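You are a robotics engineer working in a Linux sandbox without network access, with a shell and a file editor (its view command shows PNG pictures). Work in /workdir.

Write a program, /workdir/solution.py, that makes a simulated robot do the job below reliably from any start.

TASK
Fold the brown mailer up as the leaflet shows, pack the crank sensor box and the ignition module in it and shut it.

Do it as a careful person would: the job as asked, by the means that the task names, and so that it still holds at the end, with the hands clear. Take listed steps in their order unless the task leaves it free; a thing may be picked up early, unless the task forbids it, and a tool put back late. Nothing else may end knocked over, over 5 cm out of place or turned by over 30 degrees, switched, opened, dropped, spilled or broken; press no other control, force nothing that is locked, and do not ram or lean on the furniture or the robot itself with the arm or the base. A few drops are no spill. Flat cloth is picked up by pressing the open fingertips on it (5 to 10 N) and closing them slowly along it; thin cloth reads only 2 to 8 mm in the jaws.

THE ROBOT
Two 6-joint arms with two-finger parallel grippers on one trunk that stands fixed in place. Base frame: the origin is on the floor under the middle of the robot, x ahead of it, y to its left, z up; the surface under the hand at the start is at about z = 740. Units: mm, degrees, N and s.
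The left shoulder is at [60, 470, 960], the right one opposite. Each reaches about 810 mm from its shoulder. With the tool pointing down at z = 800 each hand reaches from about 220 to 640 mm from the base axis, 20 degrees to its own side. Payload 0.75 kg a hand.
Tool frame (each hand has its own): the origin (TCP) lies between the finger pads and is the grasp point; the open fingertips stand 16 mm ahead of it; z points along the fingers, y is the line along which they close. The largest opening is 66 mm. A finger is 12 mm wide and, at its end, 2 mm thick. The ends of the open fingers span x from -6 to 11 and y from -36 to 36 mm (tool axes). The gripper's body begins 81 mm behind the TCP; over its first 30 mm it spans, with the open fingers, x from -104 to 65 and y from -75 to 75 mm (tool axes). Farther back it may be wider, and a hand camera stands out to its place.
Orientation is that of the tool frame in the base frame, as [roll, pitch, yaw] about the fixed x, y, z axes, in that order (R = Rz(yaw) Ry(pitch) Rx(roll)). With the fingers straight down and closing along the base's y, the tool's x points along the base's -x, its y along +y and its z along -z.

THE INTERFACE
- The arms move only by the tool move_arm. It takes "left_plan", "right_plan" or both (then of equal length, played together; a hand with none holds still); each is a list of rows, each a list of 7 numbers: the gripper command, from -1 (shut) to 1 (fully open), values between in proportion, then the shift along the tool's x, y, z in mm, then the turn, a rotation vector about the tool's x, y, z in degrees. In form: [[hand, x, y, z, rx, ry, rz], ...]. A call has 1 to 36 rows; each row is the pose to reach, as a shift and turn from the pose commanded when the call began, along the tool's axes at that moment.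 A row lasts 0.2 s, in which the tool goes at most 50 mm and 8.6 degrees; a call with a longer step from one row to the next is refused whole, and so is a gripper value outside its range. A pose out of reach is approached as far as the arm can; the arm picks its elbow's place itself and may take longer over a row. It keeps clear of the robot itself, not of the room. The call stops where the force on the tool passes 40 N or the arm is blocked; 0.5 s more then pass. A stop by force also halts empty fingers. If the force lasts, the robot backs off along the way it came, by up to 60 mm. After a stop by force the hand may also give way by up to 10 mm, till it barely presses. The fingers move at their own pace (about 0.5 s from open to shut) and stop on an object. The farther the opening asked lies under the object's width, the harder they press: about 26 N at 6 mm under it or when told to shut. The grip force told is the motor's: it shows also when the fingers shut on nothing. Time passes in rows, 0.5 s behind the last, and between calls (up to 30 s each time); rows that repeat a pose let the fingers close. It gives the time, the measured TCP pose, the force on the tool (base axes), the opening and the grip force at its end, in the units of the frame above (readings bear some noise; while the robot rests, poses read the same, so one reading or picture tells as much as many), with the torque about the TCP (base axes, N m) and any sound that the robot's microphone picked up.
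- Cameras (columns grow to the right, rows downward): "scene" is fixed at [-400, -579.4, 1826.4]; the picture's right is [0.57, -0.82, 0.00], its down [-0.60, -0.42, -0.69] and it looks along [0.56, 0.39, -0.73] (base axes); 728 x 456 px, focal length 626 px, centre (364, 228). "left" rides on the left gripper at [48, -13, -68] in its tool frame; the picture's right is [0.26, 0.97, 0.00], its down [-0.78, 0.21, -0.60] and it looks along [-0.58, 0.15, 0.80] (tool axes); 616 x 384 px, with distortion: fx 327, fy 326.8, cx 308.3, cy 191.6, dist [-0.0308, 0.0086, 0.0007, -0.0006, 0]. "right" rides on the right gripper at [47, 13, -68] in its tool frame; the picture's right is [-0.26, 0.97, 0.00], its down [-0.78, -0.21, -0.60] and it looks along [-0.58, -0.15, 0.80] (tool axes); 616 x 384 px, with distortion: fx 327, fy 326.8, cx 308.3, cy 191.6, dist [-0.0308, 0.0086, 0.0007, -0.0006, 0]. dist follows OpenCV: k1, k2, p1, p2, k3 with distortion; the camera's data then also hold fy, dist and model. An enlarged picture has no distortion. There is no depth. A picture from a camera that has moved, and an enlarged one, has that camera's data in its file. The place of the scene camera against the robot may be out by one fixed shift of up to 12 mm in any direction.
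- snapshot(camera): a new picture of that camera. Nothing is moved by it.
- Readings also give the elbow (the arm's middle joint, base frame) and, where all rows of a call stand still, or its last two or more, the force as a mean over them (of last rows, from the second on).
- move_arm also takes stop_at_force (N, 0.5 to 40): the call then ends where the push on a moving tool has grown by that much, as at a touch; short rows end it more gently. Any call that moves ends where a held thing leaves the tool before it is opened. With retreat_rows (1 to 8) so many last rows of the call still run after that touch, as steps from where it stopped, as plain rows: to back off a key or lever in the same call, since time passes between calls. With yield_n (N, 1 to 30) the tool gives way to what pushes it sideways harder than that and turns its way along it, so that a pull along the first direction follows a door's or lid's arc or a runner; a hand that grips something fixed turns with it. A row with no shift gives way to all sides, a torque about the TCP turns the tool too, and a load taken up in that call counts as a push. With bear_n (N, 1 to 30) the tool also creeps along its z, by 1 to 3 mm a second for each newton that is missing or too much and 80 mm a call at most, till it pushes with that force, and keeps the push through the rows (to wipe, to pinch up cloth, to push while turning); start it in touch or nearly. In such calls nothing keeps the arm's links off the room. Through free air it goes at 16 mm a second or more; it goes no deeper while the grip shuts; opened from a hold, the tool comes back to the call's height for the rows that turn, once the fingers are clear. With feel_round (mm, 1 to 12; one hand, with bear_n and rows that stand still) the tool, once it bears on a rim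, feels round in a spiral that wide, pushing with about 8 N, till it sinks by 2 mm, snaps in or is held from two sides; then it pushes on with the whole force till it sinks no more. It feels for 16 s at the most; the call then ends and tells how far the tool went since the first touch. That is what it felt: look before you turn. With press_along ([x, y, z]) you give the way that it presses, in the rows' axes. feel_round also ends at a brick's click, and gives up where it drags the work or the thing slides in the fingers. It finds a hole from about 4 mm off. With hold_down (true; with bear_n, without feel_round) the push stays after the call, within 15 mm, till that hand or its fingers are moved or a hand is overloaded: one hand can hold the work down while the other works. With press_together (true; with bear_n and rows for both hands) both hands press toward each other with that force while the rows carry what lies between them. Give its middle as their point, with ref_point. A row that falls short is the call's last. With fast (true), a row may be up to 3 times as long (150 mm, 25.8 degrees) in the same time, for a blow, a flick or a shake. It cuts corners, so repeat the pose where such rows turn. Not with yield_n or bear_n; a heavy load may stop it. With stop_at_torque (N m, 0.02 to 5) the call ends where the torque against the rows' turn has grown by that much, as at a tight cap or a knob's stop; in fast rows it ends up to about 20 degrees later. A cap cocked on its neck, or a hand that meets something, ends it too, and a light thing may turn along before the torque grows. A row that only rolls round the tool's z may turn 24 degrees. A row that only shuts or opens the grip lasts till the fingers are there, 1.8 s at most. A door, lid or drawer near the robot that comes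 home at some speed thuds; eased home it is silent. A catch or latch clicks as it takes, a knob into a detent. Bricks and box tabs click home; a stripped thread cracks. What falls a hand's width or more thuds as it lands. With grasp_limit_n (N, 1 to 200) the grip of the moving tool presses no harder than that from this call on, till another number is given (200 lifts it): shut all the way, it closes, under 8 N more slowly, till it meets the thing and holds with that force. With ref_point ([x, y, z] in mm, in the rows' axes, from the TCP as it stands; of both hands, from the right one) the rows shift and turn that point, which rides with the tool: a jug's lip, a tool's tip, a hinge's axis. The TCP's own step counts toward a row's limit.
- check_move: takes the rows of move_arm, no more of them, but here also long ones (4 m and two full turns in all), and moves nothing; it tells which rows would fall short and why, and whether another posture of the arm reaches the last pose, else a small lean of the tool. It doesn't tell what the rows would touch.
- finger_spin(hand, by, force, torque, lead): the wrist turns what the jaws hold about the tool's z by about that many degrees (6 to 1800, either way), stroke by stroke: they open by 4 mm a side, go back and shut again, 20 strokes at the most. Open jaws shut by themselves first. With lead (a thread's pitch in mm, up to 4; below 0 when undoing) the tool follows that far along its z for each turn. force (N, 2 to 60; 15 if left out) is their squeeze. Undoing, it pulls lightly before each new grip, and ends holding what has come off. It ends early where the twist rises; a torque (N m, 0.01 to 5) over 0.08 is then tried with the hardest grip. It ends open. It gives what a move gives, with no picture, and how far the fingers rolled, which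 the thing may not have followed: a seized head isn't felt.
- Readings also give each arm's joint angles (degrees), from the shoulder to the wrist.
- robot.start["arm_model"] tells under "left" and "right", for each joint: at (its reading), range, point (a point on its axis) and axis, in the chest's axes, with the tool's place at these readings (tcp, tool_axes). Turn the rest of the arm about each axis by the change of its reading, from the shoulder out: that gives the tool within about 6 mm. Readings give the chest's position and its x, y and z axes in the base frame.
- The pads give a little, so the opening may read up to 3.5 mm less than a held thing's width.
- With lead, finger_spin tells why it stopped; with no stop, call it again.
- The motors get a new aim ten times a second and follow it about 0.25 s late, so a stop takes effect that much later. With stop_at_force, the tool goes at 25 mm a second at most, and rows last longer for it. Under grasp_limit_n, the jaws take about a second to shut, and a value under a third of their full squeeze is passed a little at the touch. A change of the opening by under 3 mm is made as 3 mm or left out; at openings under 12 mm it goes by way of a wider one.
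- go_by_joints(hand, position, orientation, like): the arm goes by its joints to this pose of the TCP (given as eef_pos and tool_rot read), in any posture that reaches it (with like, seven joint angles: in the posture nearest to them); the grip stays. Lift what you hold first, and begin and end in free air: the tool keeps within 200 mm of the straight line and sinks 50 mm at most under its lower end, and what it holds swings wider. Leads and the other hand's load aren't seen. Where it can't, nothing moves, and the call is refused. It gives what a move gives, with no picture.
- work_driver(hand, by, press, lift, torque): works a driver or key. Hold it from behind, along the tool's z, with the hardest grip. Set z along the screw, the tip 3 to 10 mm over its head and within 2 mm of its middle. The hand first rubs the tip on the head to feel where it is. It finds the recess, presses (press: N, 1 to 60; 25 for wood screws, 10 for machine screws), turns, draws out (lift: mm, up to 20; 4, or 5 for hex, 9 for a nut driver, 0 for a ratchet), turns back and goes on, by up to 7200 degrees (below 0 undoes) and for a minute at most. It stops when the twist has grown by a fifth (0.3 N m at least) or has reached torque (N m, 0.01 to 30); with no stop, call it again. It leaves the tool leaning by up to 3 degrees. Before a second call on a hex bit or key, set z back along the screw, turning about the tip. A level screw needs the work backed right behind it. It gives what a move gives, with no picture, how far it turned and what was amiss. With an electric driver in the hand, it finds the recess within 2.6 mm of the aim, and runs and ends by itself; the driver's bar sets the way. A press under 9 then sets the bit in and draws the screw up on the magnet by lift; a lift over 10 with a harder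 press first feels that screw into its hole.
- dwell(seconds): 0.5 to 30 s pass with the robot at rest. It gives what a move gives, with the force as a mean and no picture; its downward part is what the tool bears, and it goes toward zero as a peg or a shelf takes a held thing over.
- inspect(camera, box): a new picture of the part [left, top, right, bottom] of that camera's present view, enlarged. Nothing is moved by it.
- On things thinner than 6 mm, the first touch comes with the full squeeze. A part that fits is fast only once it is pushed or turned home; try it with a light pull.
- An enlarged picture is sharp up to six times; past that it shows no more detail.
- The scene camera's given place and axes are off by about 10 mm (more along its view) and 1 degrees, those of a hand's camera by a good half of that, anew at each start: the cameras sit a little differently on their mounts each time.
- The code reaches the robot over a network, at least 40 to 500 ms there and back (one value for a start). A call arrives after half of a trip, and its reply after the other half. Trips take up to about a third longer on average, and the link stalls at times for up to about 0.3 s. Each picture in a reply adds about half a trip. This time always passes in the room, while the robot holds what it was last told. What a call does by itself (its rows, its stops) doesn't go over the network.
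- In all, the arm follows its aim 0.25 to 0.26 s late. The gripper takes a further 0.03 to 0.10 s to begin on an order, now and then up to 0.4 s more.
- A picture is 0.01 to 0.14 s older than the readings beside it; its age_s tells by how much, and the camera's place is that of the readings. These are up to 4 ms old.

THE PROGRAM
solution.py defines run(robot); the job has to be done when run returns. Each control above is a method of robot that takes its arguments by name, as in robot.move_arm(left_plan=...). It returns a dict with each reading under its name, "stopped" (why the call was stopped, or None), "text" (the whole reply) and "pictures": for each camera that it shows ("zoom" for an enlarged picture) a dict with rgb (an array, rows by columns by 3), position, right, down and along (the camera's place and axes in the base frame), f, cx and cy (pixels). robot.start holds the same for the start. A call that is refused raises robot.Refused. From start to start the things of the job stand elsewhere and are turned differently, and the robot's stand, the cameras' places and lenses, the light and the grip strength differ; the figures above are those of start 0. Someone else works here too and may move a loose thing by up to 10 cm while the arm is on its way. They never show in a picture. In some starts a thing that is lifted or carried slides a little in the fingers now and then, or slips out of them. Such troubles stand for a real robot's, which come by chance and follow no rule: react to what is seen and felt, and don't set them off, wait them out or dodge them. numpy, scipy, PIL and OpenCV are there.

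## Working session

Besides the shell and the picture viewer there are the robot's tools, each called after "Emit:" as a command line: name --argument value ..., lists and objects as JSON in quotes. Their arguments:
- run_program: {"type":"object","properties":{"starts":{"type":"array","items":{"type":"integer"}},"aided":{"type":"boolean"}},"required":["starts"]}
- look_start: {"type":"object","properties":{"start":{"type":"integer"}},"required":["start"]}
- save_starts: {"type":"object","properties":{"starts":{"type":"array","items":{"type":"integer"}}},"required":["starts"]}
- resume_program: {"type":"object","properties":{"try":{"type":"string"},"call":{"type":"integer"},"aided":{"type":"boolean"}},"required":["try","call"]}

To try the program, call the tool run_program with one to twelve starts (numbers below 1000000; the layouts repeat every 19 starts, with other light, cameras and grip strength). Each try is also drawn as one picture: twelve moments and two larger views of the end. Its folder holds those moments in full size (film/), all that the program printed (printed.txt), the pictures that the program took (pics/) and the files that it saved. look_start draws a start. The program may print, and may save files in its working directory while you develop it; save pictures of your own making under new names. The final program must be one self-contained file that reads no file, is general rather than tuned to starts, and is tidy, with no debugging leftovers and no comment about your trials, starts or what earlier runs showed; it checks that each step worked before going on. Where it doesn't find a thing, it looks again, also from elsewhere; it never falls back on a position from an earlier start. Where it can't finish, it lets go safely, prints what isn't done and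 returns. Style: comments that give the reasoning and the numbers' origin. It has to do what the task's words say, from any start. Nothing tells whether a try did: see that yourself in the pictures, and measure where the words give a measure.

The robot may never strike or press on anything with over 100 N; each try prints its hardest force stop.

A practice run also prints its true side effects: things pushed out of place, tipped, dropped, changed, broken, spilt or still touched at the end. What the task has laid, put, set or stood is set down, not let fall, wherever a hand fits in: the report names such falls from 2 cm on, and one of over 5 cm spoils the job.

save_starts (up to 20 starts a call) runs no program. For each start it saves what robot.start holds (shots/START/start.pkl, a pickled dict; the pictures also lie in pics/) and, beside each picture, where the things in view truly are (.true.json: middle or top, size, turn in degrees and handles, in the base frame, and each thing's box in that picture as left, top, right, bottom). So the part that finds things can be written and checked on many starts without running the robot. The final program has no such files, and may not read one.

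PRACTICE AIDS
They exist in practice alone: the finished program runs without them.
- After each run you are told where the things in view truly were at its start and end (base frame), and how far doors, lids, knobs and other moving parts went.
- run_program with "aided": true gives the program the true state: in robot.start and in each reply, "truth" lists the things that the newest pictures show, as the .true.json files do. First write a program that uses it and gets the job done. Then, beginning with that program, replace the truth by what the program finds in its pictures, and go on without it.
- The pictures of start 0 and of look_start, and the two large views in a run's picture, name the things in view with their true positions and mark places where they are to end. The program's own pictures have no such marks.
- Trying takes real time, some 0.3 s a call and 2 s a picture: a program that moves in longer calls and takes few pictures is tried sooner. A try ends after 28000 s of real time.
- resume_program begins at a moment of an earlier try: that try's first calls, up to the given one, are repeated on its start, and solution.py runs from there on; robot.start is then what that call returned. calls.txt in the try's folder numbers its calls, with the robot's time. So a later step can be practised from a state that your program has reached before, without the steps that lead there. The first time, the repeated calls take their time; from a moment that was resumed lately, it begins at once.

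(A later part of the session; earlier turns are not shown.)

View /tmp/m.png

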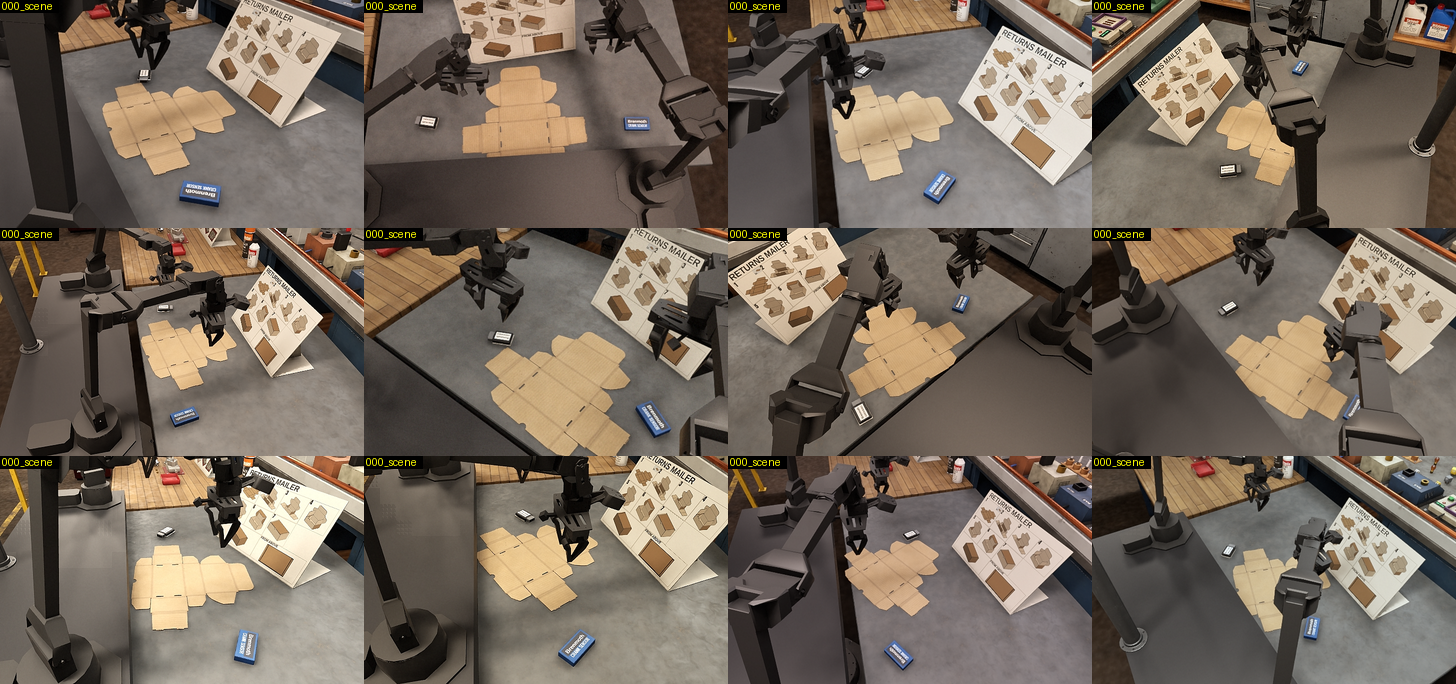

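```bash
cd /workdir; ls dev; cat mk.sh lg.sh
```

```text
a2.py
a3.py
a4.py
a5.py
clear.py
ctl.py
dry.py
e1.py
e10.py
e11.py
e12.py
e13.py
e14.py
e15.py
e16.py
e17.py
e18.py
e19.py
e2.py
e20.py
e21.py
e22.py
e3.py
e4.py
e5.py
e6.py
e7.py
e8.py
e9.py
env.py
flat.py
kin.py
lib0.py
model.py
mv.py
ops.py
rect.py
tr.py
#!/bin/bash
cd /workdir; cat dev/lib0.py dev/kin.py dev/ctl.py dev/ops.py dev/$1.py > solution.py; python3 dev/dry.py solution.py ${2:-12} $3 2>&1 | grep -v "body at table" | tail -25
#!/bin/bash
cd /workdir; cd $(ls -d runs/* | tail -1); sed -n "/${1:-.}/,\$p" log.txt | sed 's/ L[BF]E=-[0-9]*//g; s/ [A-Z]*=-\?[12]\b//g; s/ RLW=[12][0-9]//; s/  */ /g' | cut -c1-${2:-190}
```

```bash
cd /workdir; cat dev/lib0.py dev/kin.py dev/ctl.py
```

```text
import numpy as np, pickle, cv2
from PIL import Image
from scipy.spatial.transform import Rotation as Rot
np.set_printoptions(precision=1,suppress=True,linewidth=200)
A=lambda *v: np.array(v,float)
unit=lambda v: np.asarray(v,float)/np.linalg.norm(v)
def rotv(v): return Rot.from_rotvec(v,degrees=True).as_matrix()
def logr(R): return Rot.from_matrix(R).as_rotvec(degrees=True)
def rpy(r): return Rot.from_euler('xyz',r,degrees=True).as_matrix()
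def to_rpy(R): return Rot.from_matrix(R).as_euler('xyz',degrees=True)
def frame(z,y=None,x=None):
    z=unit(z)
    if y is not None:
        y=np.asarray(y,float); y=unit(y-z*(y@z)); x=np.cross(y,z)
    else:
        x=np.asarray(x,float); x=unit(x-z*(x@z)); y=np.cross(z,x)
    return np.column_stack([x,y,z])
DOWN=np.diag([-1.,1,-1])
class Rig:
    def __init__(s,robot):
        s.r=robot; s.last=robot.start; s.log=[]
        s.cmd={}; s.g={}
        for h in('left','right'):
            s.cmd[h]=s.read(h); s.g[h]=s.last[h+'_gripper_width']/33-1
    def read(s,h): return A(*s.last[h+'_eef_pos']),rpy(s.last[h+'_tool_rot'])
    def force(s,h): return A(*s.last[h+'_ft_force'])
    def note(s,r):
        if 'left_eef_pos' in r: s.last=r
        return r
    def joints(s,h,p,R,like=None):
        kw={} if like is None else dict(like=like)
        s.note(s.r.go_by_joints(hand=h,position=list(map(float,p)),orientation=list(map(float,to_rpy(R))),**kw)); s.cmd[h]=(A(*p),R)
    def move(s,left=None,right=None,step=40,turn=8,hold=0,**kw):
        """each: list of (p,R,g) waypoints (None keeps), same count"""
        P={h:w for h,w in(('left',left),('right',right)) if w is not None}
        P={h:([w] if isinstance(w,tuple) else w) for h,w in P.items()}
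        n=max(len(w) for w in P.values())
        cur={h:(*s.cmd[h],s.g[h]) for h in P}; rows={h:[] for h in P}
        for i in range(n):
            nx={}
            for h,w in P.items():
                t=w[min(i,len(w)-1)]; t=tuple(t)+(None,)*(3-len(t))
                nx[h]=tuple(c if v is None else (np.asarray(v,float) if j<2 else v) for j,(v,c) in enumerate(zip(t,cur[h])))
            k=max(max(1,int(np.ceil(np.linalg.norm(nx[h][0]-cur[h][0])/step)),int(np.ceil(np.linalg.norm(logr(cur[h][1].T@nx[h][1]))/turn))) for h in P)
            for h in P:
                a,b=cur[h],nx[h]; w=logr(a[1].T@b[1])
                for j in range(1,k+1):
                    f=j/k; rows[h].append((a[0]+f*(b[0]-a[0]),a[1]@rotv(w*f),a[2]+f*(b[2]-a[2])))
            cur=nx
        for h in P: rows[h]+=[rows[h][-1]]*hold
        N=len(next(iter(rows.values())))
        for i in range(0,N,20 if N>36 else 36):
            args={}
            for h in P:
                p0,R0=s.cmd[h]; ch=rows[h][i:i+(20 if N>36 else 36)]
                args[h+'_plan']=[[float(np.clip(g,-1,1)),*map(float,R0.T@(p-p0)),*map(float,logr(R0.T@R))] for p,R,g in ch]
            r=s.note(s.r.move_arm(**args,**kw))
            for h in P:
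                p,R,g=rows[h][i:i+(20 if N>36 else 36)][-1]; s.cmd[h]=(p,R); s.g[h]=g
            s.log.append(({h:s.cmd[h] for h in P},{k:v for k,v in r.items() if k not in('text','pictures')})); pickle.dump(s.log,open('moves.pkl','wb'))
            extra={k:v for k,v in r.items() if not any(t in k for t in('eef_pos','tool_rot','ft_','mean force','gripper_','joint angles','elbow','chest','time','text','truth','pictures','stopped','allow a turn','stops so far'))}
            if extra: print('   extra',extra)
            if any('out of reach' in k for k in extra): r['stopped']='short'
            if r['stopped']:
                print('   STOP',r['stopped'])
                for h in P: s.cmd[h]=s.read(h)
                break
        return r
    def st(s,tag,hs=('left','right')):
        o=f"{tag:10s} t={s.last['time']:.0f}"
        for h in hs:
            p,R=s.read(h); o+=f" | {h[0].upper()} p={p} e={p-s.cmd[h][0]} r={logr(R@s.cmd[h][1].T)} F={s.force(h)} w={s.last[h+'_gripper_width']}"
        print(o)
    def truth(s,r=None):
        r=r or s.last
        return {t['name'].replace('brown mailer ',''):t for t in r.get('truth',[])}
    def angles(s,tag='',r=None):
        T=s.truth(r); o=''
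        for n,t in sorted(T.items()):
            if 'now' in t and abs(t['now'])>0.5: o+=' '+''.join(w[0] for w in n.split()).upper()+f"={t['now']:.0f}"
        b=T.get('brown mailer')
        print(f'   [{tag}]',(b['centre'],b['yaw'],b['tilt']) if b else None,o)
    def snap(s,cam,name=None,box=None):
        r=s.r.snapshot(camera=cam) if box is None else s.r.inspect(camera=cam,box=[int(v) for v in box])
        p=r['pictures'][cam if box is None else 'zoom']
        if name:
            Image.fromarray(p['rgb']).save(name+'.png')
            pickle.dump(dict(pic=p,last={k:v for k,v in s.last.items() if k!='pictures'},truth=r.get('truth'),cmd=s.cmd),open(name+'.pkl','wb'))
        s.lastpic=r
        return p
    def zoom(s,name,c,half):
        p=s.scene if hasattr(s,'scene') else s.r.start['pictures'].get('scene') or s.snap('scene')
        s.scene=p
        d=A(*c)-p['position']; z=d@p['along']; u=p['cx']+p['f']*(d@p['right'])/z; v=p['cy']+p['f']*(d@p['down'])/z; h=half*p['f']/z
        return s.snap('scene',name,[max(0,u-h*1.6),max(0,v-h),min(728,u+h*1.6),min(456,v+h)])
_log=open('log.txt','w')
def print(*a):
    _log.write(' '.join(map(str,a))+'\n'); _log.flush()
SIGN={'left':-1.,'right':1.}
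QLO=A(-175,-104,2,-175,-105,-175); QHI=A(175,70,178,175,126,175)
def rx(a): c,s=np.cos(np.radians(a)),np.sin(np.radians(a)); return np.array([[1,0,0],[0,c,-s],[0,s,c]])
def ry(a): c,s=np.cos(np.radians(a)),np.sin(np.radians(a)); return np.array([[c,0,s],[0,1,0],[-s,0,c]])
def rz(a): c,s=np.cos(np.radians(a)),np.sin(np.radians(a)); return np.array([[c,-s,0],[s,c,0],[0,0,1]])
FLANGE=np.array([[0,0,1.],[0,1,0],[-1,0,0]])
def fk(h,q,full=False):
    s=SIGN[h]; p0=A(60,-470*s,960); R0=rz(s*q[0]); R1=R0@ry(q[1]); p1=p0+R1@A(60,0,300)
    R2=R1@ry(q[2]-90); p2=p1+R2@A(300,0,0); R3=R2@rx(s*q[3]); R4=R3@ry(q[4]); R5=R4@rx(s*q[5]); p=p2+R5@A(199.7,0,0)
    if full: return p,R5@FLANGE,[p0,p0,p1,p2,p2,p2],[s*A(0,0,1),R0[:,1],R0[:,1],s*R2[:,0],R3[:,1],s*R4[:,0]]
    return p,R5@FLANGE
def ik(h,p,R,flip=False):
    s=SIGN[h]; w=p-199.7*R[:,2]-A(60,-470*s,960); yaw=np.degrees(np.arctan2(w[1],w[0])); r=np.hypot(w[0],w[1]); d=np.hypot(r,w[2]); L=np.hypot(60,300)
    if d>L+300-0.5: return None
    a=np.degrees(np.arccos((L*L+d*d-300**2)/(2*L*d))); b=np.degrees(np.arccos((L*L+300**2-d*d)/(600*L))); o=np.degrees(np.arctan2(60,300))
    q1=np.degrees(np.arctan2(r,w[2]))-a-o; q2=180-b+o
    M=(rz(yaw)@ry(q1+q2-90)).T@R@FLANGE.T
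    q4=np.degrees(np.arccos(np.clip(M[0,0],-1,1))); q3=np.degrees(np.arctan2(M[1,0],-M[2,0])); q5=np.degrees(np.arctan2(M[0,1],M[0,2]))
    if flip: q4=-q4; q3=(q3+360)%360-180; q5=(q5+360)%360-180
    return A(s*yaw,q1,q2,s*q3,q4,s*q5)
def qof(r,h): return np.delete(np.array(r[h+'_joint angles'],float),2)
def jac(h,q):
    p,R,P,Z=fk(h,q,True); return np.array([np.r_[np.cross(z,p-o)*np.pi/180,z] for o,z in zip(P,Z)]).T
TIP=A(3.3,0,16)
SAG=A(0,.16,.16,1.0,.5,0); SOFT=A(.5,.2,.22,1.25,.6,2.0); PLAY=A(.26,.6,.4,.1,.1,.35)
def grav(h,q):
    p,R,P,Z=fk(h,q,True)
    ms=[(0.8,(P[1]+P[2])/2+A(0,0,30),2),(0.7,(P[2]+P[3])/2,3),(0.85,P[3]+R@A(-10,0,85),6)]
    return np.array([sum(np.cross(c-P[j],A(0,0,-9.81*m))@Z[j] for m,c,k in ms if j<k)/1000 for j in range(6)])
def ik_near(h,p,R,q0):
    best=None
    for flip in(False,True):
        q=ik(h,p,R,flip)
        if q is None: return None
        if best is None or np.abs(q-q0).sum()<np.abs(best-q0).sum(): best=q
    return best
class Ctl(Rig):
    """poses are (tip, R, opening mm) in the work frame W (blank frame), true geometry"""
    def __init__(s,robot,dq,Wp,WR):
        Rig.__init__(s,robot); s.dq=dq; s.Wp=A(*Wp); s.WR=WR
        s.o={h:np.zeros(6) for h in SIGN}; s.bias={h:np.zeros(6) for h in SIGN}; s.des={}; s.qd={}; s.was={}; s.F={h:np.zeros(3) for h in SIGN}
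        for h in SIGN: s.resync(h)
    def resync(s,h):
        s.qd[h]=s.q(h); s.des[h]=(*s.tip(h),s.last[h+'_gripper_width']); s.o[h]*=0; s.bias[h]*=0; s.F[h]=np.zeros(3); s.was[h]=(s.qd[h],0)
        s.cmd[h]=fk(h,s.qd[h]-SAG*grav(h,s.qd[h]))
    def q(s,h): return ik_near(h,*s.read(h),qof(s.last,h))
    def tip(s,h):
        p,R=fk(h,s.q(h)+s.dq[h]); return s.WR.T@(p+R@TIP-s.Wp),s.WR.T@R
    def motor(s,h,p,R,q0):
        q=ik_near(h,s.Wp+s.WR@(p-R@TIP),s.WR@R,q0)
        if q is None or np.any(q<QLO) or np.any(q>QHI): raise ValueError(f'out of reach {h} {p} {q}')
        return q-s.dq[h]
    def jump(s,h,p,R):
        q=s.motor(h,A(*p),R,A(50,10,90,0,60,0)); cp,cR=fk(h,q-SAG*grav(h,q))
        s.joints(h,cp,cR,like=list(map(float,np.insert(q,2,0)))); s.o[h]=np.clip(q-SAG*grav(h,q)-s.q(h)+SAG*grav(h,q),-PLAY,PLAY); s.qd[h]=q; s.des[h]=(A(*p),R,s.des[h][2]); s.bias[h]*=0; s.was[h]=(q,0)
    def aimq(s,h):
        q=s.qd[h]; o=s.o[h]; d=0
        if s.F[h].any():
            p,R,P,Z=fk(h,q,True); t=p+R@TIP; d=SOFT*np.array([np.cross(t-c,s.WR@s.F[h])@z for c,z in zip(P,Z)])/1000
        q0,d0=s.was.get(h,(q,d)); s.was[h]=(q,d)
        s.o[h]=o=np.clip(o+4*(q-q0)+4*(d-d0)*np.exp(-np.abs(q-q0)/0.1),-PLAY,PLAY)
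        return q-SAG*grav(h,q)+o+d+s.bias[h]
    def press(s,h,F,n=2):
        F0=s.F[h]; rows=[]
        for i in range(1,n+1): s.F[h]=F0+(A(*F)-F0)*i/n; rows.append((*fk(h,s.aimq(h)),s.g[h]))
        return s.move(**{h:rows},step=49,turn=8.5)
    def go(s,left=None,right=None,step=25,turn=6,hold=0,again=2,**kw):
        P={h:([w] if isinstance(w,tuple) else w) for h,w in(('left',left),('right',right)) if w is not None}
        rows={h:[] for h in P}
        for i in range(max(map(len,P.values()))):
            nx={}; FF={}
            for h,w in P.items():
                t=tuple(w[min(i,len(w)-1)]); t+=(None,)*(4-len(t)); FF[h]=(s.F[h],s.F[h] if t[3] is None else A(*t[3])); nx[h]=tuple(c if v is None else (np.asarray(v,float) if j<2 else v) for j,(v,c) in enumerate(zip(t,s.des[h])))
            k=max(max(1,int(np.ceil(np.linalg.norm(nx[h][0]-s.des[h][0])/step)),int(np.ceil(np.linalg.norm(logr(s.des[h][1].T@nx[h][1]))/turn))) for h in P)
            for h in P:
                a,b=s.des[h],nx[h]; w=logr(a[1].T@b[1])
                for j in range(1,k+1):
                    f=j/k; s.F[h]=FF[h][0]*(1-f)+FF[h][1]*f; q=s.motor(h,a[0]+f*(b[0]-a[0]),a[1]@rotv(w*f),s.qd[h])
                    s.qd[h]=q
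                    rows[h].append((*fk(h,s.aimq(h)),(a[2]+f*(b[2]-a[2]))/33-1))
                s.des[h]=b
        r=s.move(**rows,step=49,turn=8.5,hold=hold,**kw)
        if r['stopped']:
            goal={h:(*s.des[h],s.F[h]) for h in P}
            for h in P: s.resync(h)
            if 'held thing' in r['stopped'] and again: return s.go(**goal,step=step,turn=turn,hold=hold,again=again-1,**kw)
        return r
    def err(s,h): return s.tip(h)[0]-s.des[h][0]
    def settle(s,*hs,tol=1.0,n=3):
        for i in range(n):
            rows={}
            for h in hs:
                if np.linalg.norm(s.err(h))<tol: continue
                q=s.qd[h]; e=q-s.q(h); big=np.abs(e)>A(.05,.05,.07,.15,.15,.5)
                s.bias[h]+=np.where(big,0.8*e,0)*(np.sign(e)*s.o[h]>0.9*PLAY)
                s.o[h]=np.where(big,np.sign(e)*PLAY,s.o[h])
                rows[h]=(*fk(h,q-SAG*grav(h,q)+s.o[h]+s.bias[h]),s.g[h])
            if not rows: return
            s.move(**rows,step=49,turn=8.5,hold=1)
    def st(s,tag,hs=('left','right')):
        o=f"{tag:9s} t={s.last['time']:.0f}"
        for h in hs: o+=f" | {h[0].upper()} {s.tip(h)[0]} e={s.err(h)} F={np.round(s.WR.T@s.force(h))} w={s.last[h+'_gripper_width']:.0f}"
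        print(o,s.ang())
    def now(s,n,default=45): return s.truth().get(n,{'now':default})['now']
    def ang(s):
        T=s.truth(); o=''
        for n,t in sorted(T.items()):
            if 'now' in t and abs(t['now'])>0.5: o+=' '+''.join(w[0] for w in n.split()).upper()+f"={t['now']:.0f}"
        b=T.get('brown mailer')
        if b: o=f"B{np.round(s.WR.T@(A(*b['centre'])-s.Wp)).astype(int)}/{b['yaw']+90-to_rpy(s.WR)[2]:.0f}/{b['tilt']}"+o
        return o
    def see(s,name,c=(0,0,30),half=130): return s.zoom(name,s.Wp+s.WR@A(*c),half)
def aim(az,pitch,spin=0):
    """tool z heads to azimuth az, pitch below level; spin 0: jaws close sideways, camera underneath/near side"""
    return rz(az)@ry(pitch-90)@DOWN@rz(spin)
DQ12={'left':A(.24,.02,-.06,.02,-.78,1.83),'right':A(1.14,.15,-.03,-2.1,-1.17,-.88)}

UP=A(0,0,1); Z3=A(0,0,0)
def arc(c,out,r,a,off=0):
    """point r from hinge c on a panel raised by a; off: toward its outer (under) face"""
    a=np.radians(a); d=out*np.cos(a)+UP*np.sin(a); n=out*np.sin(a)-UP*np.cos(a); return A(*c)+r*d+off*n,d
```

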